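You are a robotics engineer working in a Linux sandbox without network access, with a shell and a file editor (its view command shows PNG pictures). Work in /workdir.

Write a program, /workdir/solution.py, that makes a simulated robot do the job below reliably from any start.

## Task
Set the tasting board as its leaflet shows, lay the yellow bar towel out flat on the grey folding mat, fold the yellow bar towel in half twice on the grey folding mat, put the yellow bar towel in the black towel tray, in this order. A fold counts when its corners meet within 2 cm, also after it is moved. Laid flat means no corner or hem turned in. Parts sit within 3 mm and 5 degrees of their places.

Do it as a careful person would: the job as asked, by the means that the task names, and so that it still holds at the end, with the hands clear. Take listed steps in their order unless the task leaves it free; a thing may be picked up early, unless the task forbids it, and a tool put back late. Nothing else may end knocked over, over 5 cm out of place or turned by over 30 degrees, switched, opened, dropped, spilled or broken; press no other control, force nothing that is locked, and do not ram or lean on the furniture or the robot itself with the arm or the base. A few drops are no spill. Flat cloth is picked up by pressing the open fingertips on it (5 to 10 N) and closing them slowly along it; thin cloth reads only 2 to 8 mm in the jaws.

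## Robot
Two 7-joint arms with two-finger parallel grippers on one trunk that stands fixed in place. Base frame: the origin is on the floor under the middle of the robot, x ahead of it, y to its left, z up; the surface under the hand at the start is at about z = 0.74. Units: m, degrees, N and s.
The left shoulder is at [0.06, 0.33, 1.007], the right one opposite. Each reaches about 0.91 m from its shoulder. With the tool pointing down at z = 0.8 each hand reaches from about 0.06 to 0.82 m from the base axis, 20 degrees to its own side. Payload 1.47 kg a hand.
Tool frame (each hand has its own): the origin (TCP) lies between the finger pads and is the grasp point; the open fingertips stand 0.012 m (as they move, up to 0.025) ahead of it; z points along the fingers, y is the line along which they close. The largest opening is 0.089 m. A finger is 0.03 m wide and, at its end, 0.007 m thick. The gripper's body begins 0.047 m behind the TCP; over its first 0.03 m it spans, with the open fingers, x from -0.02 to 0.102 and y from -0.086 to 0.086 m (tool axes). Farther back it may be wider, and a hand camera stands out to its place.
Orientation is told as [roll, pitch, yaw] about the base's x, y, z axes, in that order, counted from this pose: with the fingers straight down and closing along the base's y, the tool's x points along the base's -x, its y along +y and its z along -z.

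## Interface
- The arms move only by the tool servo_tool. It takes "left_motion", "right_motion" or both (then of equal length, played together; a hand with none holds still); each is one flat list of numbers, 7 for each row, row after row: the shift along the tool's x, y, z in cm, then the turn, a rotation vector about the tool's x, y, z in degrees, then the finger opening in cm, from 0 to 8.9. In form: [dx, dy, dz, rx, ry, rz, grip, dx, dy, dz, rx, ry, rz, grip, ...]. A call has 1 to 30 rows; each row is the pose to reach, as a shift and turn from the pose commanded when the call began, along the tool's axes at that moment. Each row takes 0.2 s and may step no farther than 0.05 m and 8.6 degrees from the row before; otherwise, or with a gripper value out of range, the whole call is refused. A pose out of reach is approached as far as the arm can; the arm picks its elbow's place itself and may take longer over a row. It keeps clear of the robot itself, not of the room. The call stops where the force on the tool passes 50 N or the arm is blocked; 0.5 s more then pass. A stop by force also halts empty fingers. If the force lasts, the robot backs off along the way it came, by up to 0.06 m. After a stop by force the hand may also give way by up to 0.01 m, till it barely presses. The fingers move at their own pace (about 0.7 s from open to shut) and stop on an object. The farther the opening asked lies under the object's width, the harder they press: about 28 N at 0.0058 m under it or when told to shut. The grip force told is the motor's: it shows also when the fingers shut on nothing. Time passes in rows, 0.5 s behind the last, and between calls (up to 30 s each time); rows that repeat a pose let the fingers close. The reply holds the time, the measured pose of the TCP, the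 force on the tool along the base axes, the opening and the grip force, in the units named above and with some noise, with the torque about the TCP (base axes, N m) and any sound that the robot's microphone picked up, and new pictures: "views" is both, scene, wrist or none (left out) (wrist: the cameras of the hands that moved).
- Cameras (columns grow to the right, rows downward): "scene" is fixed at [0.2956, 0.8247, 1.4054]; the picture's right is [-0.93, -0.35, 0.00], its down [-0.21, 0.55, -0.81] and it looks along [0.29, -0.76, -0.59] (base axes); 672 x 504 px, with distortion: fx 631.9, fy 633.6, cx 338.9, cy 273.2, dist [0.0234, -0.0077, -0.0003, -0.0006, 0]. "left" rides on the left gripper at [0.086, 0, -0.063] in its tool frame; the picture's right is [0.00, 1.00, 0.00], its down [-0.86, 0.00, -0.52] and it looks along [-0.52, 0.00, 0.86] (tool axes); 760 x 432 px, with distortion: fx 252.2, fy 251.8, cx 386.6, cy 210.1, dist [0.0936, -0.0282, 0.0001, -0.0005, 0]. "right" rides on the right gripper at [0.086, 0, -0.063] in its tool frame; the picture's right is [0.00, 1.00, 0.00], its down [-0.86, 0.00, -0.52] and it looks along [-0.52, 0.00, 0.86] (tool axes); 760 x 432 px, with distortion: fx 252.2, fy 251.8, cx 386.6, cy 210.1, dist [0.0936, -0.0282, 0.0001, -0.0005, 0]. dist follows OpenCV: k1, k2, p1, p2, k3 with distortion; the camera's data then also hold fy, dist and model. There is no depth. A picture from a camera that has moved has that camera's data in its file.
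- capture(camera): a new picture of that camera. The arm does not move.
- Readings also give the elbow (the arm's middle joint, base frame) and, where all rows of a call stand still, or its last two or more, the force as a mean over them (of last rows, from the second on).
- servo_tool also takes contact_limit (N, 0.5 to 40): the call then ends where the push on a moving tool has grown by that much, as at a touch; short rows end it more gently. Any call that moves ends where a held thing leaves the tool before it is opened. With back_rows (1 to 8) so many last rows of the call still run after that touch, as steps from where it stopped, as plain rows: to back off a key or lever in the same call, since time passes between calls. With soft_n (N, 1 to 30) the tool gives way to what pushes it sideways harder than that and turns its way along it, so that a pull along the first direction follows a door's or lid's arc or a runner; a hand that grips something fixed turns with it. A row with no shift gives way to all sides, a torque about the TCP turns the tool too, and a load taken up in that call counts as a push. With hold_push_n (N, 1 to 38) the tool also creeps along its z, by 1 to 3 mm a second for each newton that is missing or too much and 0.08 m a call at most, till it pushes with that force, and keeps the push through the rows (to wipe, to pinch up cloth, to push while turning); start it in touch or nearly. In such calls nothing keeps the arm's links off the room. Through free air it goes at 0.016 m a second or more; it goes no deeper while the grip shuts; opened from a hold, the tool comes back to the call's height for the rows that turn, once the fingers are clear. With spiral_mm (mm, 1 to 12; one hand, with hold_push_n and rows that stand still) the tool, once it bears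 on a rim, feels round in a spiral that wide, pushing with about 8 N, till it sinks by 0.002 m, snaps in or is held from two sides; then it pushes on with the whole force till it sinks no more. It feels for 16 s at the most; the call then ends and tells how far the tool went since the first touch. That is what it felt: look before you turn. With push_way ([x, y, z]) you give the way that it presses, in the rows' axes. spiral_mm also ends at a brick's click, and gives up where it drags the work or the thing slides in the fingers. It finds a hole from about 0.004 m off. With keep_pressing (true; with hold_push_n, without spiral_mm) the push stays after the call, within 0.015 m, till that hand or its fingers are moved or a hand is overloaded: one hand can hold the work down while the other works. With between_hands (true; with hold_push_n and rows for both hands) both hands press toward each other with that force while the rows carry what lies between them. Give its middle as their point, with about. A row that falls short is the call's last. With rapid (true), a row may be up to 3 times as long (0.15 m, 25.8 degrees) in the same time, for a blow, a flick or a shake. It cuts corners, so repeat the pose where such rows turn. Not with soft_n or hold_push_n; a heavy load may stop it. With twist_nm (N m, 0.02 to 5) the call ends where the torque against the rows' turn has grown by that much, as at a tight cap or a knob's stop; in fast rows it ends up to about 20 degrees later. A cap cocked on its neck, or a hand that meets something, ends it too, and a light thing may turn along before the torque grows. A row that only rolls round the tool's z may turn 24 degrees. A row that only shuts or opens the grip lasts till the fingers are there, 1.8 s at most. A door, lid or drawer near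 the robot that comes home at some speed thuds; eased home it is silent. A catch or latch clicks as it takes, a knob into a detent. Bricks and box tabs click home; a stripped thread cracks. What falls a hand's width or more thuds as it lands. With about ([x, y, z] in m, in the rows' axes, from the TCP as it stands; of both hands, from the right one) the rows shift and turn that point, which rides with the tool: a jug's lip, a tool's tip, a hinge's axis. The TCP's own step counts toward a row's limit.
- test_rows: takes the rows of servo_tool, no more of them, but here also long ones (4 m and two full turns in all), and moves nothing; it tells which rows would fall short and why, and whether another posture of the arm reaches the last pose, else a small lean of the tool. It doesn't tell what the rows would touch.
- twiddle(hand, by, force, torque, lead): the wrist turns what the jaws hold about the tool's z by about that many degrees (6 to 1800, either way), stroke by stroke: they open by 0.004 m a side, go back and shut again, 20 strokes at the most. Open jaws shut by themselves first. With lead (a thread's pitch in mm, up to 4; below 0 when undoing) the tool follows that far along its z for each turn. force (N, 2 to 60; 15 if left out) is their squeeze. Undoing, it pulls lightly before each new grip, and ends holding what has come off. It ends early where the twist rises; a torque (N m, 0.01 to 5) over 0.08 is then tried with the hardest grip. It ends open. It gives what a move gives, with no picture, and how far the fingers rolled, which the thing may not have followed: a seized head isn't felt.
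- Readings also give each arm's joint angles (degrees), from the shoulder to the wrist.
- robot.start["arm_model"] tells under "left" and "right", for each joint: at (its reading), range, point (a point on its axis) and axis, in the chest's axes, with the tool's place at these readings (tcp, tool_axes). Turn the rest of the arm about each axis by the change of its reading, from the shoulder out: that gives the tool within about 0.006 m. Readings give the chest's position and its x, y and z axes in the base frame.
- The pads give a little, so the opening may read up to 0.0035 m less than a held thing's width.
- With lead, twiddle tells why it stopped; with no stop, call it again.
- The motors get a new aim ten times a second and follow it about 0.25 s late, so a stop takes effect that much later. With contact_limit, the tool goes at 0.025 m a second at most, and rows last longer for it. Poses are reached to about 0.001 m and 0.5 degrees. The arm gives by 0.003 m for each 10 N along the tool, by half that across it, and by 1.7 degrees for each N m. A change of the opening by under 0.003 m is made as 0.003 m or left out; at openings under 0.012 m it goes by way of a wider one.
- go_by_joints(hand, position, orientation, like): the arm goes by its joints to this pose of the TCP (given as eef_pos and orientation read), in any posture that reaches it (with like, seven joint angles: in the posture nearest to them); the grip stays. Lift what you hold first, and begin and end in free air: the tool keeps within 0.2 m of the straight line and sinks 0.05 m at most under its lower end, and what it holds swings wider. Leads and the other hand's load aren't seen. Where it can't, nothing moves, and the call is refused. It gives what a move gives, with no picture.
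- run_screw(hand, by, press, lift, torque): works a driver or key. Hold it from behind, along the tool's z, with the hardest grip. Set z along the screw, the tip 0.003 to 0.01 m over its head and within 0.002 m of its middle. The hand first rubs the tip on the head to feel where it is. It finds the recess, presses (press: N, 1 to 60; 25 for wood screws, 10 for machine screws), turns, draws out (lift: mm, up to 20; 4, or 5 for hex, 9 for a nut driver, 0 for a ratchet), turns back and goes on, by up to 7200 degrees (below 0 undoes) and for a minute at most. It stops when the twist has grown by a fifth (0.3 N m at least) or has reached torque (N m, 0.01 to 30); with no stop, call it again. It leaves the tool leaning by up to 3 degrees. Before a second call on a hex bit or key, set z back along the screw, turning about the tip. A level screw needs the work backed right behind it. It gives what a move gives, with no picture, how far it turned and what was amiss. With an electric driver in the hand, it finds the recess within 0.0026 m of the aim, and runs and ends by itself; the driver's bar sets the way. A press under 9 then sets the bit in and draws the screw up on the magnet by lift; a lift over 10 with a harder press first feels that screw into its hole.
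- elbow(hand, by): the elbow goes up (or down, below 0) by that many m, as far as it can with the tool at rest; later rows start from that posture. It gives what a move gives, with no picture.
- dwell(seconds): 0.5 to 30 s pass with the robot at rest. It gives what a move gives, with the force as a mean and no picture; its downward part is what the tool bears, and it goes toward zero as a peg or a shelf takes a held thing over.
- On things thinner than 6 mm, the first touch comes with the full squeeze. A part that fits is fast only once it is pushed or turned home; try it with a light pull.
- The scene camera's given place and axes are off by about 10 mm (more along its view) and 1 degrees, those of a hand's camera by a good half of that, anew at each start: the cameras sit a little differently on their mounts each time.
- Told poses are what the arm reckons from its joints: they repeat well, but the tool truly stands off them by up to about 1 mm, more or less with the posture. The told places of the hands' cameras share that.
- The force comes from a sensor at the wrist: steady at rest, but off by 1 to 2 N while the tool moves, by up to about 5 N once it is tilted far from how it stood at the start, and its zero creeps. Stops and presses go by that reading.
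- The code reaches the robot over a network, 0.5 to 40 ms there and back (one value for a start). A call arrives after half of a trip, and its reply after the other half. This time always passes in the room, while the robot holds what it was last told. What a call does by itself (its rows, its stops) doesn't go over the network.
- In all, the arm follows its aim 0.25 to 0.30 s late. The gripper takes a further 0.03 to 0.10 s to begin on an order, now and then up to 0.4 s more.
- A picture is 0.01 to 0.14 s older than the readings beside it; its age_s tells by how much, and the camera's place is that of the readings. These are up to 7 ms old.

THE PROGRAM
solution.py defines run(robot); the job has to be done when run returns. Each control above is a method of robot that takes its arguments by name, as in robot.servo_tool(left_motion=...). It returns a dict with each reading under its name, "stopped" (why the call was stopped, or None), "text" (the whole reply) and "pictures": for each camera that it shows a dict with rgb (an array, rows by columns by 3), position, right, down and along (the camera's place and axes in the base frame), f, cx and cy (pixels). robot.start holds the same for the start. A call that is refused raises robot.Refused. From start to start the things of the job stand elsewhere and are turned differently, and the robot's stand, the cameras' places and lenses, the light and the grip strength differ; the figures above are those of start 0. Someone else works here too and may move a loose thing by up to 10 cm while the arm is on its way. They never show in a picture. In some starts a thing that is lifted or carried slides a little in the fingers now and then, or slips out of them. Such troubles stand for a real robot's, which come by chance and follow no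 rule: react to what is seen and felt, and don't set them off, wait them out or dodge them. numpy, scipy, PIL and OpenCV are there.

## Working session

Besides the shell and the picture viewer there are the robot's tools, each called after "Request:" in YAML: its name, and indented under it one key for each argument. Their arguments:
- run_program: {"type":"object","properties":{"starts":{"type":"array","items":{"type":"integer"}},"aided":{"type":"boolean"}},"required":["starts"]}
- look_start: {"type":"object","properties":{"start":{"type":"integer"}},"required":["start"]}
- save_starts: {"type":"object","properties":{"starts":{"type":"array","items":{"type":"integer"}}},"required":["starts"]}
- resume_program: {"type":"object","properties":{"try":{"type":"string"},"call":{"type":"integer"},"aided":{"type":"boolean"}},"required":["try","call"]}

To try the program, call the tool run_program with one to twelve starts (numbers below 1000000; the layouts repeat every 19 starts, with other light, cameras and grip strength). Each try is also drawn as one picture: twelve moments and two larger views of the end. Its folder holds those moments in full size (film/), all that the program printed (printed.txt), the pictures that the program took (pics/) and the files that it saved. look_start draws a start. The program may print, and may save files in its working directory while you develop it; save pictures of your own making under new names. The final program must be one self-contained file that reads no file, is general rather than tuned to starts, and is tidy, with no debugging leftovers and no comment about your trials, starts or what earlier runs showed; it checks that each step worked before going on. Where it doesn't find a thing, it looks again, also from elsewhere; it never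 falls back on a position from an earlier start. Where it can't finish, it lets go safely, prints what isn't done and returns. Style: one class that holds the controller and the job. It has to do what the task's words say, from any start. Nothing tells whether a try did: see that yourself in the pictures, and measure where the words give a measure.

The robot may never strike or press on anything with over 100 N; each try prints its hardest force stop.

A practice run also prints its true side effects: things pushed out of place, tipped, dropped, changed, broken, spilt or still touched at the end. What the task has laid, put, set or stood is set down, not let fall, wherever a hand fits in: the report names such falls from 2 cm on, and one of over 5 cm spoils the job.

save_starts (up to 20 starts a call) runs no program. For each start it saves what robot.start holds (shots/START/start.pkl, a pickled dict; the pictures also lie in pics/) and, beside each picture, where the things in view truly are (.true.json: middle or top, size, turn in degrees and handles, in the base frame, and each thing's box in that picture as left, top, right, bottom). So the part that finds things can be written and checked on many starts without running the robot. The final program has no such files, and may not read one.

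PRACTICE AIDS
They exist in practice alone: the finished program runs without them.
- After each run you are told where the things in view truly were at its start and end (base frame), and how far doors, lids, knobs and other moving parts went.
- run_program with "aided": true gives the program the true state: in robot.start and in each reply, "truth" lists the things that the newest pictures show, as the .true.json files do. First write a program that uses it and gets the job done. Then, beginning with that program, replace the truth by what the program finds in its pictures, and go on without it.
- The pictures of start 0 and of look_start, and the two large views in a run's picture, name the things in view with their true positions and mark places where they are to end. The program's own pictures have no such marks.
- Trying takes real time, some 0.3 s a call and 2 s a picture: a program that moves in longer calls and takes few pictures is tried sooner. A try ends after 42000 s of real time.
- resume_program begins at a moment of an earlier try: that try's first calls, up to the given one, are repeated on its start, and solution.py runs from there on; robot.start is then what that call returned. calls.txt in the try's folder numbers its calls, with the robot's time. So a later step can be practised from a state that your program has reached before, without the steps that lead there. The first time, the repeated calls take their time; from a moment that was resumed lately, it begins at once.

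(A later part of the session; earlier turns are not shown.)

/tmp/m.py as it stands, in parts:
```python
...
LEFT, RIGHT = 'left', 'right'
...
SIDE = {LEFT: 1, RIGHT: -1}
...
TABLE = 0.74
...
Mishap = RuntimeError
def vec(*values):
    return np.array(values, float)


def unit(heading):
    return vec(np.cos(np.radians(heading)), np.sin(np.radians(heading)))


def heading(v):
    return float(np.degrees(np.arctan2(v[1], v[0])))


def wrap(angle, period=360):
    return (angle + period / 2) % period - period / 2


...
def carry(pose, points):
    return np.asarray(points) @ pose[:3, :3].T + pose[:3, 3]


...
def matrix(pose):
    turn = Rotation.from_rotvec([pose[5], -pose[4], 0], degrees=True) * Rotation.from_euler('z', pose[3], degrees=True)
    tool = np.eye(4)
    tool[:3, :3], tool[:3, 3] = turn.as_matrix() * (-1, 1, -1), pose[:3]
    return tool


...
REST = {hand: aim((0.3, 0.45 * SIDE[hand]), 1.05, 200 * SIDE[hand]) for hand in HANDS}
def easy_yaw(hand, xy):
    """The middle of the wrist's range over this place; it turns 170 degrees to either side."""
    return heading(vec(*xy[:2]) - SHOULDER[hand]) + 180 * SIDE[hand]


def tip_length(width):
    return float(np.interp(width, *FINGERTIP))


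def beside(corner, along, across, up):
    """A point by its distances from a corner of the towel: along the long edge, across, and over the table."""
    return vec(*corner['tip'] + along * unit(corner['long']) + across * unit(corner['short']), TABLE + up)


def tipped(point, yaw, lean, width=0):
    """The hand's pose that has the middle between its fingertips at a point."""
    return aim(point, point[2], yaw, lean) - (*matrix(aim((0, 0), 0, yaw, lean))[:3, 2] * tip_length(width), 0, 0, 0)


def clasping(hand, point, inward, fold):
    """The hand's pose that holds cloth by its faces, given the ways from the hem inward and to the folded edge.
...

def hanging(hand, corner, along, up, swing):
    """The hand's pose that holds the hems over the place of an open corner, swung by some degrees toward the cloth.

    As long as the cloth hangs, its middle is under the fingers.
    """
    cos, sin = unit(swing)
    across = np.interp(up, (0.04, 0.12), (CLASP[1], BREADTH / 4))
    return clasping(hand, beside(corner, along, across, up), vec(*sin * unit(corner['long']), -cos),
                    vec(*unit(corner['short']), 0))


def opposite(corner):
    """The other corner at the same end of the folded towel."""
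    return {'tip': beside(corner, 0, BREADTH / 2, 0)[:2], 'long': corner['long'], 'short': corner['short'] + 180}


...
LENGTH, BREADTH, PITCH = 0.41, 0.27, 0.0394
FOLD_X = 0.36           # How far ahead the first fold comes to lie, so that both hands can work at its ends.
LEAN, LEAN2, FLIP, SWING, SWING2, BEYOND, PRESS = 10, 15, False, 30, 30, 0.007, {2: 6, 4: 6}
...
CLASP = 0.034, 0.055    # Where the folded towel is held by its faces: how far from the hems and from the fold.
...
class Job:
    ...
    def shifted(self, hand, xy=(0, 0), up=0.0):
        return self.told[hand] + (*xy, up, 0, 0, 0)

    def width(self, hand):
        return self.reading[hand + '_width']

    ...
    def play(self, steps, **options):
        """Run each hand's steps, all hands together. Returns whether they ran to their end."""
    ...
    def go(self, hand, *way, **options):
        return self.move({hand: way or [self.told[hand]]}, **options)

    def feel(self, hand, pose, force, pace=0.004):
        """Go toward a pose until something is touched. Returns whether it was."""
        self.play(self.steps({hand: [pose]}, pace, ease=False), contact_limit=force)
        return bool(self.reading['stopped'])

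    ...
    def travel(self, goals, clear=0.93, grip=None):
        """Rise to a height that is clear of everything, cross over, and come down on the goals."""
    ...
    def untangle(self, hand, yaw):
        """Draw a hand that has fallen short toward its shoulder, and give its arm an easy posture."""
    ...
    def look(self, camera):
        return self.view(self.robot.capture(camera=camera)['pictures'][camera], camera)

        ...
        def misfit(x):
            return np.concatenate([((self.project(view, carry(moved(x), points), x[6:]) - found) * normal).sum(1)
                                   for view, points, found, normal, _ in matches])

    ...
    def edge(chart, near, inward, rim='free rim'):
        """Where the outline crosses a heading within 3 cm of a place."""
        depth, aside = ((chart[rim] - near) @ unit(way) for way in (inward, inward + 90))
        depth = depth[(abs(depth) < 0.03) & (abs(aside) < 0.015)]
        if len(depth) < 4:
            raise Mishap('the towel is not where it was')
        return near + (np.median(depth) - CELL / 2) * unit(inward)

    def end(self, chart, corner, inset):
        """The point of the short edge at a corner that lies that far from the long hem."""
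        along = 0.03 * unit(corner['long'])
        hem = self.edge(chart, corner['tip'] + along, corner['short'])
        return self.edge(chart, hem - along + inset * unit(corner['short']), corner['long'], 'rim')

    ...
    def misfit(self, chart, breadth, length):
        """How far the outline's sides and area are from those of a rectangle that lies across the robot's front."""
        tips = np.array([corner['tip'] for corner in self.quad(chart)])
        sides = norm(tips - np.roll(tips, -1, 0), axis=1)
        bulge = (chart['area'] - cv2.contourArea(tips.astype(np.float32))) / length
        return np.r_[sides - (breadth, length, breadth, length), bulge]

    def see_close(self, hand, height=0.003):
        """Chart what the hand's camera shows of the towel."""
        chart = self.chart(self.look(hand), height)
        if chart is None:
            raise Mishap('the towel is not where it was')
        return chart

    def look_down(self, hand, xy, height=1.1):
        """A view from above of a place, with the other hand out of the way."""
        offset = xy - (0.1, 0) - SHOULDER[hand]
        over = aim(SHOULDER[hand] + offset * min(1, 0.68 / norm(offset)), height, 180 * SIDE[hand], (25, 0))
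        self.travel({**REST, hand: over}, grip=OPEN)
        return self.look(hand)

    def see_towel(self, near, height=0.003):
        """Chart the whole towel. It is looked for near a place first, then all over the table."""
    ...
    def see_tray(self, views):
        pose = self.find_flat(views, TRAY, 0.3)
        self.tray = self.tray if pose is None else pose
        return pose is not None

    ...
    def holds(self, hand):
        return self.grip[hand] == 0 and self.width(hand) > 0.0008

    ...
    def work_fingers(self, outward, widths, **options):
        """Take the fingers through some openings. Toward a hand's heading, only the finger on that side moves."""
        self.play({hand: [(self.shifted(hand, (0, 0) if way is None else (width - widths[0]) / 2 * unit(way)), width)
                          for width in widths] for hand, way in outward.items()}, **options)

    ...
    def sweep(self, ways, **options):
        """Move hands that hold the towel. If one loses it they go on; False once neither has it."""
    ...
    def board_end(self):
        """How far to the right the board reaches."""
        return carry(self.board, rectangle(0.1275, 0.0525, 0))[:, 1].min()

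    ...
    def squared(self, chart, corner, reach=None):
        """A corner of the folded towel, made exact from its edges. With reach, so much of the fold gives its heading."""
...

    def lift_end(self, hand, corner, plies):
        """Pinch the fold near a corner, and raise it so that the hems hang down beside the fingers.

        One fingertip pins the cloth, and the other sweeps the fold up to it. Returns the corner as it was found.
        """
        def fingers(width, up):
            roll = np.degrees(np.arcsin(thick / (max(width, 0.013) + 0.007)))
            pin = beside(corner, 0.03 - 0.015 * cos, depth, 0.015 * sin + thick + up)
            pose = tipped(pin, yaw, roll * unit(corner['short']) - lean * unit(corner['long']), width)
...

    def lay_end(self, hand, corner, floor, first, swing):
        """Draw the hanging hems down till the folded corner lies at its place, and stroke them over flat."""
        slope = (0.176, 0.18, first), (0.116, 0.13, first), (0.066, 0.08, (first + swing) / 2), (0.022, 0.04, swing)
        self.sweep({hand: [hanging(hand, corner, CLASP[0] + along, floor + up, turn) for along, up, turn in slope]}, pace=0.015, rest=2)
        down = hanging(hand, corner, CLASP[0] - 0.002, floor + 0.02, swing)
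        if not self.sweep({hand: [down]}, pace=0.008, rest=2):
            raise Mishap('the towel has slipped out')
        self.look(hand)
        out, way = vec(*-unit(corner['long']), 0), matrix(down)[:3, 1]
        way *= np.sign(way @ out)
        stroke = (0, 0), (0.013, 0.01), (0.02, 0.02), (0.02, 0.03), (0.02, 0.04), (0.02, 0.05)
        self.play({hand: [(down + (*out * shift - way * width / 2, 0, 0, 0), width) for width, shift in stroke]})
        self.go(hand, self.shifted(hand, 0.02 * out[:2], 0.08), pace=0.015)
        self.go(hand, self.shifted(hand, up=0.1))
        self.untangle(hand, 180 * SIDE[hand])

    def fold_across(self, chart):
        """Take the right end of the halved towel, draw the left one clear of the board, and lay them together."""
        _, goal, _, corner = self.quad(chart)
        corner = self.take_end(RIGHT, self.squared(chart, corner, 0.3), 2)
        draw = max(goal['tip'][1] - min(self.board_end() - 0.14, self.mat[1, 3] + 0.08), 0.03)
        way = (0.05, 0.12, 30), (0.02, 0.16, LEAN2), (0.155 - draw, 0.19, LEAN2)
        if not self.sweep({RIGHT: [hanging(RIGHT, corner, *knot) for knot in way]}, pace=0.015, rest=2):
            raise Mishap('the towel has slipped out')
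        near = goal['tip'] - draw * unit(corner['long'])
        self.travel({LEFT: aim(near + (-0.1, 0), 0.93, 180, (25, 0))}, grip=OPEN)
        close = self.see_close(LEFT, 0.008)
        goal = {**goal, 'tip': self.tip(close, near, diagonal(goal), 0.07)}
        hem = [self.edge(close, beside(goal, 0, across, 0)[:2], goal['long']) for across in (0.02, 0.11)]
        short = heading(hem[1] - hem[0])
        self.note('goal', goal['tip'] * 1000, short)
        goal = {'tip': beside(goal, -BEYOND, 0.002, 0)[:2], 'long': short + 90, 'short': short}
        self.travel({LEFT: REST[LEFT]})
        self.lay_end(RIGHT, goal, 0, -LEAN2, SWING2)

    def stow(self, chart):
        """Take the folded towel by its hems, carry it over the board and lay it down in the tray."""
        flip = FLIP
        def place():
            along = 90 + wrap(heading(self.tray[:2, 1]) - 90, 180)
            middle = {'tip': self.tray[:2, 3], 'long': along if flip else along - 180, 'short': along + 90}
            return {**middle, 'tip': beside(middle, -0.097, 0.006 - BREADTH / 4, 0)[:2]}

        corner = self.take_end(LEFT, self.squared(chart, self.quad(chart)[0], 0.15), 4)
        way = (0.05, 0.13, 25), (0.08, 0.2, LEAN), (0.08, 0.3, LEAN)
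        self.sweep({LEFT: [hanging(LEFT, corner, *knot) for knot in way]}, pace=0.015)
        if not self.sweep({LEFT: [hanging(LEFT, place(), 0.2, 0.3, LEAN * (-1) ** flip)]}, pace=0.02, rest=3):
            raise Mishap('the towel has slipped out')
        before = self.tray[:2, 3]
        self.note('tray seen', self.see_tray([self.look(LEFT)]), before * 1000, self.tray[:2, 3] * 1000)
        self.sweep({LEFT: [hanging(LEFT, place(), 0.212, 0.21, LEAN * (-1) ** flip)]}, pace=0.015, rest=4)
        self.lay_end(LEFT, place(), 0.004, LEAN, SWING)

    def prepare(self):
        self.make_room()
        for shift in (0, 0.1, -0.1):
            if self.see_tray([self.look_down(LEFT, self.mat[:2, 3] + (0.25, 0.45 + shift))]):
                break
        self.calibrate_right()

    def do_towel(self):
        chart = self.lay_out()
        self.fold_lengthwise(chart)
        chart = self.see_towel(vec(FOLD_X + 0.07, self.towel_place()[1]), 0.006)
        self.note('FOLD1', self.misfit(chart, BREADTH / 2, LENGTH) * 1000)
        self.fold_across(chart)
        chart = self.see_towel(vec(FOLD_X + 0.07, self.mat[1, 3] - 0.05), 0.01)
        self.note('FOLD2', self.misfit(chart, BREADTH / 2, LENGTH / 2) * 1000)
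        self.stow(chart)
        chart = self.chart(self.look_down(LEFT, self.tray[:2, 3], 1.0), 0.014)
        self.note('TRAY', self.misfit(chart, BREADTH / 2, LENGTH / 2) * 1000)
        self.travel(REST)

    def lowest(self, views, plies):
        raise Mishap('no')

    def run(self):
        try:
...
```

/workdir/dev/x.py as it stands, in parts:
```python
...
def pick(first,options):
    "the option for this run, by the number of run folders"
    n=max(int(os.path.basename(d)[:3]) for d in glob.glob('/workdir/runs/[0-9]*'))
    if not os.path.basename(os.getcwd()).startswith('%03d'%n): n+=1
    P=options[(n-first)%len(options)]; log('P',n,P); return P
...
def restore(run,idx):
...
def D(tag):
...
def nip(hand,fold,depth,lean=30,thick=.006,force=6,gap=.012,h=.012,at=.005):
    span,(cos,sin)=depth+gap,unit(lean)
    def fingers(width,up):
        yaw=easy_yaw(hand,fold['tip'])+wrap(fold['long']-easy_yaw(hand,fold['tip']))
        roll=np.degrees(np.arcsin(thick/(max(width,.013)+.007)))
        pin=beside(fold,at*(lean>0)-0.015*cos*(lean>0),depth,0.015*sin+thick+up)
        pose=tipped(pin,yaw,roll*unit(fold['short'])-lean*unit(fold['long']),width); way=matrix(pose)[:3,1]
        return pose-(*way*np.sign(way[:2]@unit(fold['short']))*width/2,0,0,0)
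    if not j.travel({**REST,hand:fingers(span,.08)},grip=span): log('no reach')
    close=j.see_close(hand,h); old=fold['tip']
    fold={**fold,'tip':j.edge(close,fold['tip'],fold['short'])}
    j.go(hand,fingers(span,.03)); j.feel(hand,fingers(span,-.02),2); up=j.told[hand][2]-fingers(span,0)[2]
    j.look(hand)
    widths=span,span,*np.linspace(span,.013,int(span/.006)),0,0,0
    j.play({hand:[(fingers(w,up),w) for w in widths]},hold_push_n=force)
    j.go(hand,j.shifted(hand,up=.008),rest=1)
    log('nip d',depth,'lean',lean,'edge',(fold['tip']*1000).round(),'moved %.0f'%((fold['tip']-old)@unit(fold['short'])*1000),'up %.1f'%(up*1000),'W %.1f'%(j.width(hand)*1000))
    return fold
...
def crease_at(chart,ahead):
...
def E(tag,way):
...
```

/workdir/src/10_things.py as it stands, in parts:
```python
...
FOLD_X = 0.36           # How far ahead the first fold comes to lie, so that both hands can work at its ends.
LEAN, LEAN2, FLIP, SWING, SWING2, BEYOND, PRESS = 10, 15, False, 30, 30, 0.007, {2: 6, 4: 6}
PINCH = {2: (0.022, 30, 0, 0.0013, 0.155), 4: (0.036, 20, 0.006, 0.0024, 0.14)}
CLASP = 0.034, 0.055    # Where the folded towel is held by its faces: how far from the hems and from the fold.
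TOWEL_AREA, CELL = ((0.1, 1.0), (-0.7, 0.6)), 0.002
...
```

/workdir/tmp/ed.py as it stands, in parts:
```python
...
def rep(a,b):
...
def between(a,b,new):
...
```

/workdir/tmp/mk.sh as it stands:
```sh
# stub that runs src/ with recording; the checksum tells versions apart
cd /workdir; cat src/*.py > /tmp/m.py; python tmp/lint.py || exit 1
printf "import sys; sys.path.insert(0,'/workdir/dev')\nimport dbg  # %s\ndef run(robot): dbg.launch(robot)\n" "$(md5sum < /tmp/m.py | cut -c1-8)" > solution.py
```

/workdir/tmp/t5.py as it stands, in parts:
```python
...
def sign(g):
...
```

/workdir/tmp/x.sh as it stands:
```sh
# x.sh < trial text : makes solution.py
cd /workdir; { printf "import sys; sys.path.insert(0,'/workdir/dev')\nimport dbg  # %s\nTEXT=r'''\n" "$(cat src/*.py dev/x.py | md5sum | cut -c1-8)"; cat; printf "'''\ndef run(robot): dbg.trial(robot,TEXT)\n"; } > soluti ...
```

View /workdir/tmp/a.png

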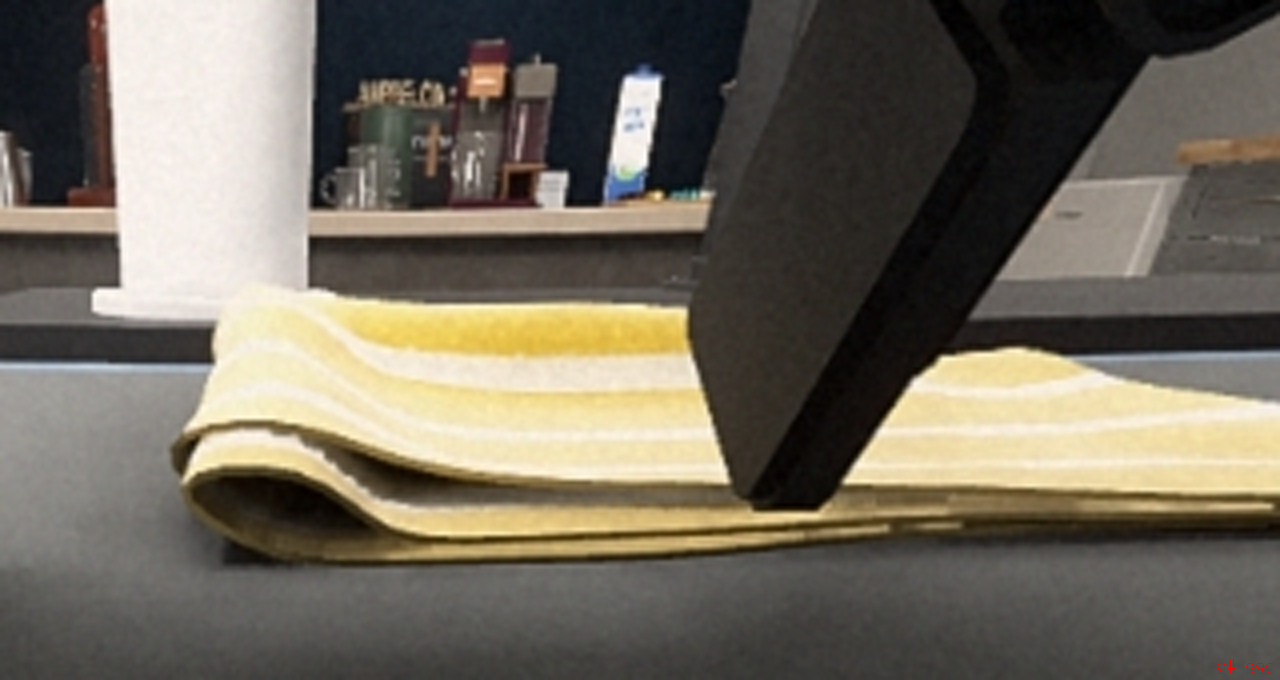

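```bash
cd /workdir && cat >> dev/x.py <<'E'
def scoop(hand,fold,yaw,roll,under,span=.035,lean=0,h=.012):
    back=-unit(fold['way']); side=unit(yaw+180)
    def fingers(width,depth,up):
        "the lower fingertip's outer edge that deep inside the crease"
        pose=tipped(vec(*fold['tip']+depth*back,TABLE+up+.015*unit(lean)[1]),yaw,roll*back+lean*side,width); way=matrix(pose)[:3,1]
        return pose+(*way*np.sign(way[:2]@back)*(width/2+.007),0,0,0)
    if not j.travel({**REST,hand:fingers(span,-.02,.07)},grip=span): log('no reach')
    close=j.see_close(hand,h); old=fold['tip']
    fold={**fold,'tip':j.edge(close,fold['tip'],fold['way']+180)}
    j.go(hand,fingers(span,-.015,.012)); j.feel(hand,fingers(span,-.015,-.015),2); up=j.told[hand][2]-fingers(span,0,0)[2]
    j.go(hand,fingers(span,-.015,up+.001),fingers(span,under,up+.001),pace=.005,rest=1); j.look(hand)
    widths=*np.linspace(span,.013,6),0,0,0
    j.play({hand:[(fingers(w,under,up+.001),w) for w in widths]})
    j.go(hand,j.shifted(hand,up=.004),rest=1); j.look(hand)
    log('scoop',roll,under,'edge',(fold['tip']*1000).round(),'up %.1f'%(up*1000),'W %.1f'%(j.width(hand)*1000))
    return fold['way']
E
sh tmp/x.sh <<'E'
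restore('091_start386',163)
P=pick(105,[(45,.012),(45,.024),(55,.035)])
roll,under=P
fold={'tip':vec(.435,-.316),'way':-88}; way=-88; E('start',way)
scoop(RIGHT,fold,-178,roll,under); E('nipped',way)
for dy,dz in ((-.04,.004),(-.02,.035),(-.02,.0),(-.01,-.036)):
    j.go(RIGHT,j.shifted(RIGHT,(0,dy),dz),pace=.01,rest=2); E('moved %.1f'%(j.width(RIGHT)*1000),way)
down=j.told[RIGHT].copy(); y=matrix(down)[:3,1]; y*=np.sign(y[2])
j.play({RIGHT:[(down+(*y*w/2,0,0,0),w) for w in (0,.013,.022,.03,.03)]})
j.go(RIGHT,j.shifted(RIGHT,(0,-.04),.02),pace=.01); E('free',way)
E
```

```text
(no output)
```

Request:
resume_program:
  try: "091_start386"
  call: 163
  aided: true

```text
start 386: the program ran to its end; ended at 389 s after 22 calls; force stops 0; side effects: none; picture: runs/105_start386/film.png
truly, at the start (base frame, m): tasting board middle [0.515, 0.138, 0.752], turned -86.0 degrees; orange tasting cup middle [0.405, 0.16, 0.766], turned 90.0 degrees; orange name sign middle [0.317, 0.201, 0.78], turned 88.0 degrees; green tasting cup middle [0.399, 0.271, 0.766], turned 36.0 degrees; green name sign middle [0.315, 0.119, 0.78], turned -28.0 degrees; purple tasting cup middle [0.337, 0.366, 0.766], turned 32.0 degrees; purple name sign middle [0.382, 0.072, 0.78], turned 135.0 degrees; cocoa shaker middle [0.328, 0.055, 0.769], turned 174.0 degrees; yellow bar towel middle [0.711, -0.095, 0.744], its own corners [[0.67, 0.093, 0.741], [0.736, -0.049, 0.743], [0.727, -0.177, 0.743], [0.666, 0.026, 0.742]], 44% lying open; grey folding mat top [0.47, -0.2, 0.74], turned 90.0 degrees; black towel tray inside top [0.72, 0.255, 0.744], turned 90.0 degrees; black towel tray middle [0.72, 0.255, 0.752], turned -90.0 degrees
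truly, at the end (base frame, m): tasting board middle [0.515, 0.138, 0.752], turned -86.0 degrees; orange tasting cup middle [0.405, 0.16, 0.766], turned 90.0 degrees; orange name sign middle [0.317, 0.201, 0.78], turned 88.0 degrees; green tasting cup middle [0.399, 0.271, 0.766], turned 36.0 degrees; green name sign middle [0.315, 0.119, 0.78], turned -28.0 degrees; purple tasting cup middle [0.337, 0.366, 0.766], turned 32.0 degrees; purple name sign middle [0.382, 0.072, 0.78], turned 135.0 degrees; cocoa shaker middle [0.328, 0.055, 0.769], turned 174.0 degrees; yellow bar towel middle [0.435, -0.307, 0.745], its own corners [[0.501, -0.214, 0.746], [0.497, -0.211, 0.741], [0.489, -0.208, 0.745], [0.493, -0.207, 0.743]], 27% lying open; grey folding mat top [0.47, -0.2, 0.74], turned 90.0 degrees; black towel tray inside top [0.72, 0.255, 0.744], turned 90.0 degrees; orange t-shirt middle [0.46, -0.605, 0.749], its own corners (two of the hem, then the upper outer ends) [[0.488, -0.589, 0.748], [0.566, -0.511, 0.755], [0.54, -0.829, 0.741], [0.561, -0.538, 0.748]], the middle of its top edge [0.584, -0.574, 0.742], 46% lying open; folded orange t-shirt middle [0.76, -0.724, 0.771], turned -89.0 degrees; folded orange t-shirt middle [0.77, -0.72, 0.75], turned -91.0 degrees
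```

Request:
resume_program:
  try: "091_start386"
  call: 163
  aided: true

```text
start 386: the program ran to its end; ended at 390 s after 22 calls; force stops 0; side effects: none; picture: runs/106_start386/film.png
truly, at the start (base frame, m): tasting board middle [0.515, 0.138, 0.752], turned -86.0 degrees; orange tasting cup middle [0.405, 0.16, 0.766], turned 90.0 degrees; orange name sign middle [0.317, 0.201, 0.78], turned 88.0 degrees; green tasting cup middle [0.399, 0.271, 0.766], turned 36.0 degrees; green name sign middle [0.315, 0.119, 0.78], turned -28.0 degrees; purple tasting cup middle [0.337, 0.366, 0.766], turned 32.0 degrees; purple name sign middle [0.382, 0.072, 0.78], turned 135.0 degrees; cocoa shaker middle [0.328, 0.055, 0.769], turned 174.0 degrees; yellow bar towel middle [0.711, -0.095, 0.744], its own corners [[0.67, 0.093, 0.741], [0.736, -0.049, 0.743], [0.727, -0.177, 0.743], [0.666, 0.026, 0.742]], 44% lying open; grey folding mat top [0.47, -0.2, 0.74], turned 90.0 degrees; black towel tray inside top [0.72, 0.255, 0.744], turned 90.0 degrees; black towel tray middle [0.72, 0.255, 0.752], turned -90.0 degrees
truly, at the end (base frame, m): tasting board middle [0.515, 0.138, 0.752], turned -86.0 degrees; orange tasting cup middle [0.405, 0.16, 0.766], turned 90.0 degrees; orange name sign middle [0.317, 0.201, 0.78], turned 88.0 degrees; green tasting cup middle [0.399, 0.271, 0.766], turned 36.0 degrees; green name sign middle [0.315, 0.119, 0.78], turned -28.0 degrees; purple tasting cup middle [0.337, 0.366, 0.766], turned 32.0 degrees; purple name sign middle [0.382, 0.072, 0.78], turned 135.0 degrees; cocoa shaker middle [0.328, 0.055, 0.769], turned 174.0 degrees; yellow bar towel middle [0.435, -0.296, 0.746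], its own corners [[0.5, -0.202, 0.747], [0.497, -0.2, 0.742], [0.49, -0.197, 0.745], [0.494, -0.196, 0.743]], 27% lying open; grey folding mat top [0.47, -0.2, 0.74], turned 90.0 degrees; black towel tray inside top [0.72, 0.255, 0.744], turned 90.0 degrees; orange t-shirt middle [0.46, -0.605, 0.749], its own corners (two of the hem, then the upper outer ends) [[0.488, -0.589, 0.748], [0.566, -0.511, 0.755], [0.54, -0.829, 0.741], [0.561, -0.538, 0.748]], the middle of its top edge [0.584, -0.574, 0.742], 46% lying open; folded orange t-shirt middle [0.76, -0.724, 0.771], turned -89.0 degrees; folded orange t-shirt middle [0.77, -0.72, 0.75], turned -91.0 degrees
```

Request:
resume_program:
  try: "091_start386"
  call: 163
  aided: true

```text
start 386: the program ran to its end; ended at 390 s after 22 calls; force stops 0; side effects: none; picture: runs/107_start386/film.png
truly, at the start (base frame, m): tasting board middle [0.515, 0.138, 0.752], turned -86.0 degrees; orange tasting cup middle [0.405, 0.16, 0.766], turned 90.0 degrees; orange name sign middle [0.317, 0.201, 0.78], turned 88.0 degrees; green tasting cup middle [0.399, 0.271, 0.766], turned 36.0 degrees; green name sign middle [0.315, 0.119, 0.78], turned -28.0 degrees; purple tasting cup middle [0.337, 0.366, 0.766], turned 32.0 degrees; purple name sign middle [0.382, 0.072, 0.78], turned 135.0 degrees; cocoa shaker middle [0.328, 0.055, 0.769], turned 174.0 degrees; yellow bar towel middle [0.711, -0.095, 0.744], its own corners [[0.67, 0.093, 0.741], [0.736, -0.049, 0.743], [0.727, -0.177, 0.743], [0.666, 0.026, 0.742]], 44% lying open; grey folding mat top [0.47, -0.2, 0.74], turned 90.0 degrees; black towel tray inside top [0.72, 0.255, 0.744], turned 90.0 degrees; black towel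 tray middle [0.72, 0.255, 0.752], turned -90.0 degrees
truly, at the end (base frame, m): tasting board middle [0.515, 0.138, 0.752], turned -86.0 degrees; orange tasting cup middle [0.405, 0.16, 0.766], turned 90.0 degrees; orange name sign middle [0.317, 0.201, 0.78], turned 88.0 degrees; green tasting cup middle [0.399, 0.271, 0.766], turned 36.0 degrees; green name sign middle [0.315, 0.119, 0.78], turned -28.0 degrees; purple tasting cup middle [0.337, 0.366, 0.766], turned 32.0 degrees; purple name sign middle [0.382, 0.072, 0.78], turned 135.0 degrees; cocoa shaker middle [0.328, 0.055, 0.769], turned 174.0 degrees; yellow bar towel middle [0.43, -0.282, 0.746], its own corners [[0.488, -0.183, 0.747], [0.487, -0.181, 0.743], [0.481, -0.184, 0.744], [0.485, -0.182, 0.742]], 26% lying open; grey folding mat top [0.47, -0.2, 0.74], turned 90.0 degrees; black towel tray inside top [0.72, 0.255, 0.744], turned 90.0 degrees; orange t-shirt middle [0.46, -0.605, 0.749], its own corners (two of the hem, then the upper outer ends) [[0.488, -0.589, 0.748], [0.566, -0.511, 0.755], [0.54, -0.829, 0.741], [0.561, -0.538, 0.748]], the middle of its top edge [0.584, -0.574, 0.742], 46% lying open
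```

```bash
cd /workdir; cat runs/10[5-7]_start386/log.txt | grep -v "look" | sed 's/ w [0-9.]* F.*//' | cut -c1-170
```

```text
P 105 (45, 0.012)
#1 start [ 494 -114  742] al [-4 -2  3  2] lat [ 3  2 -4  0] max 10
scoop 45 0.012 edge [ 435. -315.] up -1.0 W 4.8
#11 nipped [ 496 -118  744] al [ 3  1 -1 -2] lat [ 6  2 -6 -2] max 12
#13 moved 4.4 [ 496 -159  744] al [ 4  1 -2 -3] lat [ 6  2 -6 -2] max 13
#15 moved 4.1 [ 495 -191  744] al [ 4  1 -2 -3] lat [ 6  2 -6 -2] max 14
#17 moved 4.1 [ 495 -210  744] al [ 3  1 -2 -3] lat [ 6  2 -6 -2] max 13
#19 moved 4.4 [ 495 -210  744] al [ 4  2 -2 -3] lat [ 6  2 -6 -2] max 13
#22 free [ 495 -210  744] al [ 4  1 -2 -3] lat [ 6  2 -6 -2] max 13
P 106 (45, 0.024)
#1 start [ 494 -114  742] al [-4 -2  3  2] lat [ 3  2 -4  0] max 10
scoop 45 0.024 edge [ 435. -315.] up -1.0 W 4.8
#11 nipped [ 495 -108  744] al [ 1 -1  1 -1] lat [ 4  2 -5 -1] max 9
#13 moved 4.4 [ 494 -148  744] al [ 3  1 -1 -3] lat [ 5  2 -5 -1] max 10
#15 moved 4.4 [ 495 -179  744] al [ 3  1 -1 -3] lat [ 5  2 -5 -1] max 10
#17 moved 4.4 [ 495 -198  744] al [ 3  2 -2 -3] lat [ 5  2 -5 -1] max 10
#19 moved 4.8 [ 495 -199  744] al [ 3  1 -2 -3] lat [ 5  2 -5 -1] max 11
#22 free [ 495 -199  744] al [ 3  1 -2 -3] lat [ 5  2 -5 -1] max 11
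P 107 (55, 0.035)
#1 start [ 494 -114  742] al [-4 -2  3  2] lat [ 3  2 -4  0] max 10
scoop 55 0.035 edge [ 435. -315.] up 1.1 W 4.4
#11 nipped [496 -95 743] al [-3 -1  3  2] lat [ 2  1 -4  0] max 9
#13 moved 4.4 [ 488 -130  744] al [ 1 -2  2  0] lat [ 3  1 -4  0] max 7
#15 moved 4.4 [ 486 -163  744] al [ 1 -2  1  0] lat [ 3  2 -4  0] max 7
#17 moved 4.4 [ 485 -184  744] al [ 1 -1  1 -1] lat [ 3  2 -4  0] max 7
#19 moved 4.4 [ 485 -182  743] al [ 1 -1  1 -1] lat [ 3  2 -4  0] max 7
#22 free [ 485 -182  744] al [ 1 -1  1 -1] lat [ 3  2 -4  0] max 7
```

```bash
cd /workdir && cat >> dev/x.py <<'E'
def tipof(hand):
    tool=matrix(j.told[hand]); return tool[:3,3]+tool[:3,2]*tip_length(0)
def at(hand,xy,way,ahead,up,roll,yaw):
    return tipped(vec(*xy+ahead*unit(way),TABLE+up),yaw,-roll*unit(way))
def hang2(hand,way,top=.26):
    xy=tipof(hand)[:2]; yaw=j.told[hand][3]
    j.sweep({hand:[at(hand,xy,way,*k,yaw) for k in ((-.01,.05,45),(-.07,.14,20),(-.14,.21,5),(-.16,top,0))]},pace=.015,rest=3)
    return xy
def land(hand,xy,way,yaw,floor=0,roll=40):
    slope=(-.25,.235,0),(-.19,.2,5),(-.14,.168,12),(-.08,.115,25),(-.03,.055,roll),(0,.018,roll)
    j.sweep({hand:[at(hand,xy,way,a,floor+u,r,yaw) for a,u,r in slope]},pace=.015,rest=2)
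def unscoop(hand,way):
    down=j.told[hand].copy(); y=matrix(down)[:3,1]; y*=-np.sign(y[:2]@unit(way))
    j.play({hand:[(down+(*y*w/2,0,0,0),w) for w in (0,.013,.022,.03,.03)]})
    j.go(hand,j.shifted(hand,.02*unit(way),.015),j.shifted(hand,.035*unit(way),.08),pace=.01)
E
sh tmp/x.sh <<'E'
restore('091_start386',163)
P=pick(108,[(55,.035),(45,.03)])
roll,under=P
fold={'tip':vec(.43,-.316),'way':-88}; way=-88
for k in range(2):
    scoop(RIGHT,fold,way-90,roll,under); E('nipped',way)
    xy=hang2(RIGHT,way); D('hang'); j.look(RIGHT)
    land(RIGHT,vec(.43,-.30),way,way-90); E('down',way)
    unscoop(RIGHT,way); E('free',way)
    fold=crease_at(j.see_towel(vec(.43,-.2),.01),-90); way=fold['way']
E
```

```text
(no output)
```

Request:
resume_program:
  try: "091_start386"
  call: 163
  aided: true

```text
start 386: the program ran to its end; ended at 437 s after 42 calls; force stops 0; side effects: none; picture: runs/108_start386/film.png
truly, at the start (base frame, m): tasting board middle [0.515, 0.138, 0.752], turned -86.0 degrees; orange tasting cup middle [0.405, 0.16, 0.766], turned 90.0 degrees; orange name sign middle [0.317, 0.201, 0.78], turned 88.0 degrees; green tasting cup middle [0.399, 0.271, 0.766], turned 36.0 degrees; green name sign middle [0.315, 0.119, 0.78], turned -28.0 degrees; purple tasting cup middle [0.337, 0.366, 0.766], turned 32.0 degrees; purple name sign middle [0.382, 0.072, 0.78], turned 135.0 degrees; cocoa shaker middle [0.328, 0.055, 0.769], turned 174.0 degrees; yellow bar towel middle [0.711, -0.095, 0.744], its own corners [[0.67, 0.093, 0.741], [0.736, -0.049, 0.743], [0.727, -0.177, 0.743], [0.666, 0.026, 0.742]], 44% lying open; grey folding mat top [0.47, -0.2, 0.74], turned 90.0 degrees; black towel tray inside top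 [0.72, 0.255, 0.744], turned 90.0 degrees; black towel tray middle [0.72, 0.255, 0.752], turned -90.0 degrees
truly, at the end (base frame, m): tasting board middle [0.515, 0.138, 0.752], turned -86.0 degrees; orange tasting cup middle [0.405, 0.16, 0.766], turned 90.0 degrees; orange name sign middle [0.317, 0.201, 0.78], turned 88.0 degrees; green tasting cup middle [0.399, 0.271, 0.766], turned 36.0 degrees; green name sign middle [0.315, 0.119, 0.78], turned -28.0 degrees; purple tasting cup middle [0.337, 0.366, 0.766], turned 32.0 degrees; purple name sign middle [0.382, 0.072, 0.78], turned 135.0 degrees; cocoa shaker middle [0.328, 0.055, 0.769], turned 174.0 degrees; yellow bar towel middle [0.414, -0.206, 0.745], its own corners [[0.471, -0.104, 0.741], [0.452, -0.118, 0.741], [0.425, -0.086, 0.745], [0.44, -0.1, 0.743]], 29% lying open; grey folding mat top [0.47, -0.2, 0.74], turned 90.0 degrees; black towel tray inside top [0.72, 0.255, 0.744], turned 90.0 degrees
```

Request:
resume_program:
  try: "091_start386"
  call: 163
  aided: true

```text
start 386: the program ran to its end; ended at 436 s after 42 calls; force stops 0; side effects: none; picture: runs/109_start386/film.png
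truly, at the start (base frame, m): tasting board middle [0.515, 0.138, 0.752], turned -86.0 degrees; orange tasting cup middle [0.405, 0.16, 0.766], turned 90.0 degrees; orange name sign middle [0.317, 0.201, 0.78], turned 88.0 degrees; green tasting cup middle [0.399, 0.271, 0.766], turned 36.0 degrees; green name sign middle [0.315, 0.119, 0.78], turned -28.0 degrees; purple tasting cup middle [0.337, 0.366, 0.766], turned 32.0 degrees; purple name sign middle [0.382, 0.072, 0.78], turned 135.0 degrees; cocoa shaker middle [0.328, 0.055, 0.769], turned 174.0 degrees; yellow bar towel middle [0.711, -0.095, 0.744], its own corners [[0.67, 0.093, 0.741], [0.736, -0.049, 0.743], [0.727, -0.177, 0.743], [0.666, 0.026, 0.742]], 44% lying open; grey folding mat top [0.47, -0.2, 0.74], turned 90.0 degrees; black towel tray inside top [0.72, 0.255, 0.744], turned 90.0 degrees; black towel tray middle [0.72, 0.255, 0.752], turned -90.0 degrees
truly, at the end (base frame, m): tasting board middle [0.515, 0.138, 0.752], turned -86.0 degrees; orange tasting cup middle [0.405, 0.16, 0.766], turned 90.0 degrees; orange name sign middle [0.317, 0.201, 0.78], turned 88.0 degrees; green tasting cup middle [0.399, 0.271, 0.766], turned 36.0 degrees; green name sign middle [0.315, 0.119, 0.78], turned -28.0 degrees; purple tasting cup middle [0.337, 0.366, 0.766], turned 32.0 degrees; purple name sign middle [0.382, 0.072, 0.78], turned 135.0 degrees; cocoa shaker middle [0.328, 0.055, 0.769], turned 174.0 degrees; yellow bar towel middle [0.423, -0.249, 0.746], its own corners [[0.494, -0.157, 0.744], [0.493, -0.161, 0.741], [0.47, -0.14, 0.746], [0.481, -0.159, 0.744]], 28% lying open; grey folding mat top [0.47, -0.2, 0.74], turned 90.0 degrees; black towel tray inside top [0.72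, 0.255, 0.744], turned 90.0 degrees
```

```bash
cd /workdir; cat runs/10[8-9]_start386/log.txt | grep -v "look" | sed 's/ w [0-9.]* F.*//' | cut -c1-170
```

```text
P 108 (55, 0.035)
scoop 55 0.035 edge [ 430. -315.] up 1.2 W 4.4
#10 nipped [497 -99 743] al [-3 -2  3  2] lat [ 2  2 -4  0] max 9
#12 hang [ 462 -114  790] [[23,1,27],[13,-8,22],[-22,4,0],[-16,1,7]] max 52 w 34.8 4.1
#16 down [ 466 -113  744] al [  7  18 -15 -10] lat [ 28  10 -21 -17] max 54
#19 free [ 466 -113  744] al [  7  18 -15 -10] lat [ 28  10 -21 -17] max 54
scoop 55 0.035 edge [ 430. -317.] up 0.5 W 5.2
#31 nipped [467 -86 744] al [  9  19 -17 -11] lat [ 28   9 -20 -16] max 54
#33 hang [ 448 -122  780] [[16,16,25],[10,-10,31],[-17,0,0],[-8,-5,7]] max 44 w 34.8 4.4
#37 down [ 447 -102  742] al [  4  16 -18  -3] lat [ 24   3 -20  -7] max 49
#40 free [ 447 -102  742] al [  4  16 -18  -3] lat [ 24   3 -20  -7] max 49
P 109 (45, 0.03)
scoop 45 0.03 edge [ 430. -315.] up -1.2 W 4.8
#10 nipped [ 497 -103  744] al [ 1 -2  1 -1] lat [ 4  1 -5 -1] max 9
#12 hang [ 486 -117  804] [[11,8,21],[3,-2,18],[-13,-3,0],[-2,-4,5]] max 33 w 34.8 4.4
#16 down [ 487 -126  743] al [ 0  3 -8  5] lat [  8   7 -13  -2] max 23
#19 free [ 487 -126  743] al [ 0  3 -8  5] lat [  8   7 -13  -2] max 23
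scoop 45 0.03 edge [ 435. -311.] up -1.1 W 5.2
#31 nipped [ 487 -115  744] al [  4   4 -11   3] lat [  8   6 -12  -3] max 24
#33 hang [ 485 -118  819] [[10,8,26],[6,-6,25],[-12,-2,0],[-3,-2,6]] max 35 w 34.8 4.8
#37 down [ 484 -154  744] al [  3   8 -15   4] lat [  9   8 -14  -4] max 32
#40 free [ 484 -154  744] al [  3   7 -15   5] lat [  9   8 -14  -4] max 31
```

```bash
cd /workdir && rm -rf src_bak_109 && cp -r src src_bak_109 && cat tmp/ed.py && cd tmp && python - <<'E'
from ed import *
between('    def lift_end(self','    def lay_end(self','''    def lift_end(self, corner):
        """Pinch the fold near a corner with the left hand, and raise it so that the hems hang down beside the fingers.

        One fingertip pins the cloth, and the other sweeps the fold up to it. Returns the corner as it was found.
        """
        def fingers(width, up):
            return tipped(beside(corner, 0.017, 0.022 - width / 2, 0.0075 + up), yaw, -30 * unit(corner['long']), width)

        span = 0.034
        easy = easy_yaw(LEFT, corner['tip'])
        yaw = easy + wrap(corner['long'] + 180 - easy)
        for _ in range(3):
            if not self.travel({**REST, LEFT: fingers(span, 0.08)}, grip=span):
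                raise Mishap('a hand does not reach the towel')
            corner = self.squared(self.see_close(LEFT, 0.004), corner)
            self.go(LEFT, fingers(span, 0.025))
            self.feel(LEFT, fingers(span, -0.02), 2)
            up = self.told[LEFT][2] - fingers(span, 0)[2]
            widths = span, span, *np.linspace(span, 0.013, 5), 0, 0, 0
            self.play({LEFT: [(fingers(width, up), width) for width in widths]}, hold_push_n=6)
            self.go(LEFT, self.shifted(LEFT, up=0.008), rest=1)
            self.note('lifter', up * 1000, self.width(LEFT) * 1000)
            if self.width(LEFT) > 0.0013:
                self.go(LEFT, *(tipped(beside(corner, *point), yaw, -lean * unit(corner['long']))
                                for *point, lean in ((0.04, 0.045, 0.06, 30), (0.055, 0.06, 0.155, 40))), pace=0.012, rest=2)
                return corner
            self.play({LEFT: [(fingers(width, up), width) for width in widths[:1:-1]]})
            self.go(LEFT, self.shifted(LEFT, up=0.06), pace=0.02)
        raise Mishap('the fold of the towel is missed')

    def take_end(self, corner):
        """Take an end of the halved towel by its faces with the right hand, while the left one holds it up."""
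        def fingers(depth, up):
            return clasping(RIGHT, beside(corner, 0.025, 0.06, up) + depth * inward, inward, vec(0, 0, 1))

        corner = self.lift_end(corner)
        inward = vec(*unit(corner['long'] + wrap(corner['short'] - corner['long']) / 3), 0)
        self.travel({RIGHT: fingers(-0.04, 0.165)}, grip=0.06)
        self.reading = self.robot.elbow(hand=RIGHT, by=0.3)
        self.go(RIGHT, fingers(-0.04, 0.125), rest=2)
        self.go(RIGHT, fingers(0.018, 0.125), pace=0.012, rest=2)
        self.look(RIGHT)
        widths = 0.05, 0.04, 0.035, 0.03, 0.026, 0.023, 0.02, 0.02
        comb = np.linspace((0.018, 0.125), (0.015, 0.095), len(widths))
        self.play({RIGHT: [(fingers(*point), width) for point, width in zip(comb, widths)]})
        self.work_fingers({RIGHT: None}, (0.02, 0.013, 0, 0, 0))
        self.note('clasp', self.width(RIGHT) * 1000)
        if not self.holds(RIGHT):
            raise Mishap('the hems of the towel are missed')
        self.work_fingers({LEFT: None}, (0, 0.013, 0.025, 0.03))
        back = unit(corner['long'])
        self.go(LEFT, self.shifted(LEFT, 0.02 * back, 0.025), self.shifted(LEFT, 0.09 * back, 0.1), pace=0.02)
        self.travel({LEFT: REST[LEFT]})
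        self.reading = self.robot.elbow(hand=LEFT, by=0.3)
        return opposite(corner)

''')
between('    def lay_end(self','    def fold_across(self','''    def lay_end(self, corner):
        """Draw the hanging hems down till the folded corner lies at its place, and stroke them over flat."""
        slope = (0.176, 0.18, -15), (0.116, 0.13, -15), (0.066, 0.08, 7.5), (0.022, 0.04, 30)
        self.sweep({RIGHT: [hanging(corner, CLASP[0] + along, up, swing) for along, up, swing in slope]},
                   pace=0.015, rest=2)
        down = hanging(corner, CLASP[0] - 0.002, 0.02, 30)
        if not self.sweep({RIGHT: [down]}, pace=0.008, rest=2):
            raise Mishap('the towel has slipped out')
        out, way = vec(*-unit(corner['long']), 0), matrix(down)[:3, 1]
        way *= np.sign(way @ out)
        stroke = (0, 0), (0.013, 0.01), (0.02, 0.02), (0.02, 0.03), (0.02, 0.04), (0.02, 0.05)
        self.play({RIGHT: [(down + (*out * shift - way * width / 2, 0, 0, 0), width) for width, shift in stroke]})
        self.go(RIGHT, self.shifted(RIGHT, 0.02 * out[:2], 0.08), pace=0.015)
        self.go(RIGHT, self.shifted(RIGHT, up=0.1))
        self.untangle(RIGHT, -180)

''')
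rep("self.take_end(RIGHT, self.squared(chart, corner, 0.3), 2)","self.take_end(self.squared(chart, corner, 0.3))")
rep("(0.02, 0.16, LEAN2), (0.155 - draw, 0.19, LEAN2)","(0.02, 0.16, 15), (0.155 - draw, 0.19, 15)")
rep("[hanging(RIGHT, corner, *knot) for knot in way]","[hanging(corner, *knot) for knot in way]")
rep("beside(goal, -BEYOND, 0.002, 0)","beside(goal, -0.005, 0.002, 0)")
rep("self.lay_end(RIGHT, goal, 0, -LEAN2, SWING2)","self.lay_end(goal)")
between('    def stow(self','    def prepare(self','''    def scoop(self, hand, crease, way):
        """Slide one slanted finger under the folded towel's last crease, and shut the other on top of it."""
        def fingers(width, depth, up):
            pose = towing(hand, vec(*crease - depth * unit(way), TABLE + up), way, 50, width)
            return pose + (*vec(*-cos * unit(way), sin) * (width / 2 + 0.007), 0, 0, 0)

        span, (cos, sin) = 0.035, unit(50)
        if not self.travel({**REST, hand: fingers(span, -0.02, 0.07)}, grip=span):
            raise Mishap('a hand does not reach the towel')
        close = self.see_close(hand, 0.012)
        side = way - 90 * SIDE[hand]
        flank = crease - 0.06 * unit(way) + BREADTH / 4 * unit(side)
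        self.note('flank', (self.edge(close, flank, side + 180) - flank) @ unit(side) * 1000)
        crease = self.edge(close, crease, way + 180)
        self.go(hand, fingers(span, -0.015, 0.012))
        self.feel(hand, fingers(span, -0.015, -0.015), 2)
        up = self.told[hand][2] - fingers(span, 0, 0)[2] + 0.001
        self.go(hand, fingers(span, -0.015, up), fingers(span, 0.032, up), pace=0.005, rest=1)
        self.play({hand: [(fingers(width, 0.032, up), width) for width in (*np.linspace(span, 0.013, 6), 0, 0, 0)]})
        self.go(hand, self.shifted(hand, up=0.004), rest=1)
        self.note('scoop', crease * 1000, way, up * 1000, self.width(hand) * 1000)
        if self.width(hand) < 0.003:
            self.play({hand: [(fingers(width, 0.032, up), width) for width in (0.013, 0.024, span, span)]})
            self.go(hand, fingers(span, -0.01, 0.02), fingers(span, -0.02, 0.07), pace=0.01)
            raise Mishap('not all layers of the towel are caught')

    def tow(self, hand, way, knots):
        """Draw the folded towel by its crease through (x, y, height, lean) knots. Returns its heading at the end.

        It stays flat, since its halves would slide apart if they hung. The hand turns as the towel trails it.
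        """
        tool = matrix(self.told[hand])
        tip = tool[:3, 3] + tool[:3, 2] * tip_length(0)
        knots = np.array([(*tip[:2], tip[2] - TABLE, 50), *knots])
        marks = np.r_[0, np.cumsum(norm(np.diff(knots[:, :3], axis=0), axis=1))]
        tail, poses = tip[:2] - TRAIL * unit(way), []
        for mark in np.linspace(0, marks[-1], int(marks[-1] / 0.005) + 2)[1:]:
            *xy, up, lean = (np.interp(mark, marks, values) for values in knots.T)
            way += wrap(heading(xy - tail) - way)
            tail = xy - TRAIL * unit(way)
            poses.append(towing(hand, vec(*xy, TABLE + up), way, lean))
        self.sweep({hand: poses}, pace=0.012, rest=2)
        self.note('towed', way, self.width(hand) * 1000)
        self.work_fingers({hand: way}, (0, 0.013, 0.022, 0.022))
        self.go(hand, self.shifted(hand, up=0.08), pace=0.015)
        return way

    def in_tray(self, chart):
        inside = carry(np.linalg.inv(self.tray), np.c_[chart['rim'], np.zeros(len(chart['rim']))])[:, :2]
        self.note('in tray', inside.min(0) * 1000, inside.max(0) * 1000)
        return (abs(inside) < (0.1, 0.135)).all()

    def stow(self, chart):
        """Draw the folded towel round behind the board with the right hand, and into the tray with the left."""
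        def lane(along):
            return self.tray[:2, 3] + along * unit(90 + wrap(heading(self.tray[:2, 1]) - 90, 180))

        way = -90
        for _ in range(5):
            middle, size, turn = cv2.minAreaRect(chart['rim'].astype(np.float32))
            way += wrap(turn + 90 * (size[1] > size[0]) - way, 180)
            crease = middle + max(size) / 2 * unit(way)
            hand = LEFT if way > 55 else RIGHT
            if hand == LEFT:
                self.see_tray([self.look_down(LEFT, self.tray[:2, 3])])
                knots = [(*lane(along), up, lean) for along, up, lean in (
                    (-0.22, 0.014, 45), (-0.165, 0.046, 45), (-0.11, 0.046, 45), (-0.05, 0.03, 40), (0.07, 0.03, 20),
                    (0.09, 0.02, 15)) if lane(along)[1] > crease[1]]
            else:
                x, y = min(lane(-0.27)[0], 0.7), min(lane(-0.27)[1], self.board_end() - 0.05)
                low = min(crease[1] + 0.02, y - 0.26)
                knots = [(0.55 * crease[0] + 0.45 * x, low - 0.01, 0.015, 10), (x + 0.01, low + 0.06, 0.015, 0),
                         (x, y, 0.015, -15)][np.digitize(way, (-45, 15)):]
            try:
                self.scoop(hand, crease, way)
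                way = self.tow(hand, way, knots)
                crease = self.told[hand][:2]
            except Mishap as error:
                self.note('mishap', error)
            chart = self.see_towel(crease - 0.08 * unit(way), 0.012)
            if self.in_tray(chart):
                return
        raise RuntimeError('the towel is not in the tray')

''')
rep('''        chart = self.chart(self.look_down(LEFT, self.tray[:2, 3], 1.0), 0.014)
        self.note('TRAY', self.misfit(chart, BREADTH / 2, LENGTH / 2) * 1000)
''','')
rep('''
    def lowest(self, views, plies):
        raise Mishap('no')
''','')
rep('''LEAN, LEAN2, FLIP, SWING, SWING2, BEYOND, PRESS = 10, 15, False, 30, 30, 0.007, {2: 6, 4: 6}
PINCH = {2: (0.022, 30, 0, 0.0013, 0.155), 4: (0.036, 20, 0.006, 0.0024, 0.14)}
''','''TRAIL = 0.107           # The folded towel follows its crease like a trailer of this length.
''')
rep('''def hanging(hand, corner, along, up, swing):
    """The hand's pose that''','''def hanging(corner, along, up, swing):
    """The right hand's pose that''')
rep("    return clasping(hand, beside(corner, along, across, up)","    return clasping(RIGHT, beside(corner, along, across, up)")
rep('''def opposite(corner):''','''def towing(hand, point, way, lean, width=0):
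    """The hand's pose that holds a crease which leads along a heading. The fingers lean back toward the cloth."""
    return tipped(point, way + 90 * SIDE[hand], -lean * unit(way), width)


def opposite(corner):''')
E
cd /workdir; sed -i '/^Job.lowest=true_lowest/d' dev/x.py; sh tmp/mk.sh; sh tmp/x.sh <<'E'
restore('091_start386',163)
chart=j.see_towel(vec(FOLD_X+.07,j.mat[1,3]-.05),.01)
j.stow(chart); D('end')
E
```

```text
import glob
def rep(a,b):
    hits=[f for f in glob.glob('/workdir/src/*.py') if a in open(f).read()]
    assert len(hits)==1 and open(hits[0]).read().count(a)==1,(hits,a)
    s=open(hits[0]).read(); open(hits[0],'w').write(s.replace(a,b))
def between(a,b,new):
    "replace from a up to (not including) b"
    hits=[f for f in glob.glob('/workdir/src/*.py') if a in open(f).read()]; assert len(hits)==1,(hits,a)
    s=open(hits[0]).read(); i=s.index(a); k=s.index(b,i+1) if b else len(s); open(hits[0],'w').write(s[:i]+new+s[k:])
```

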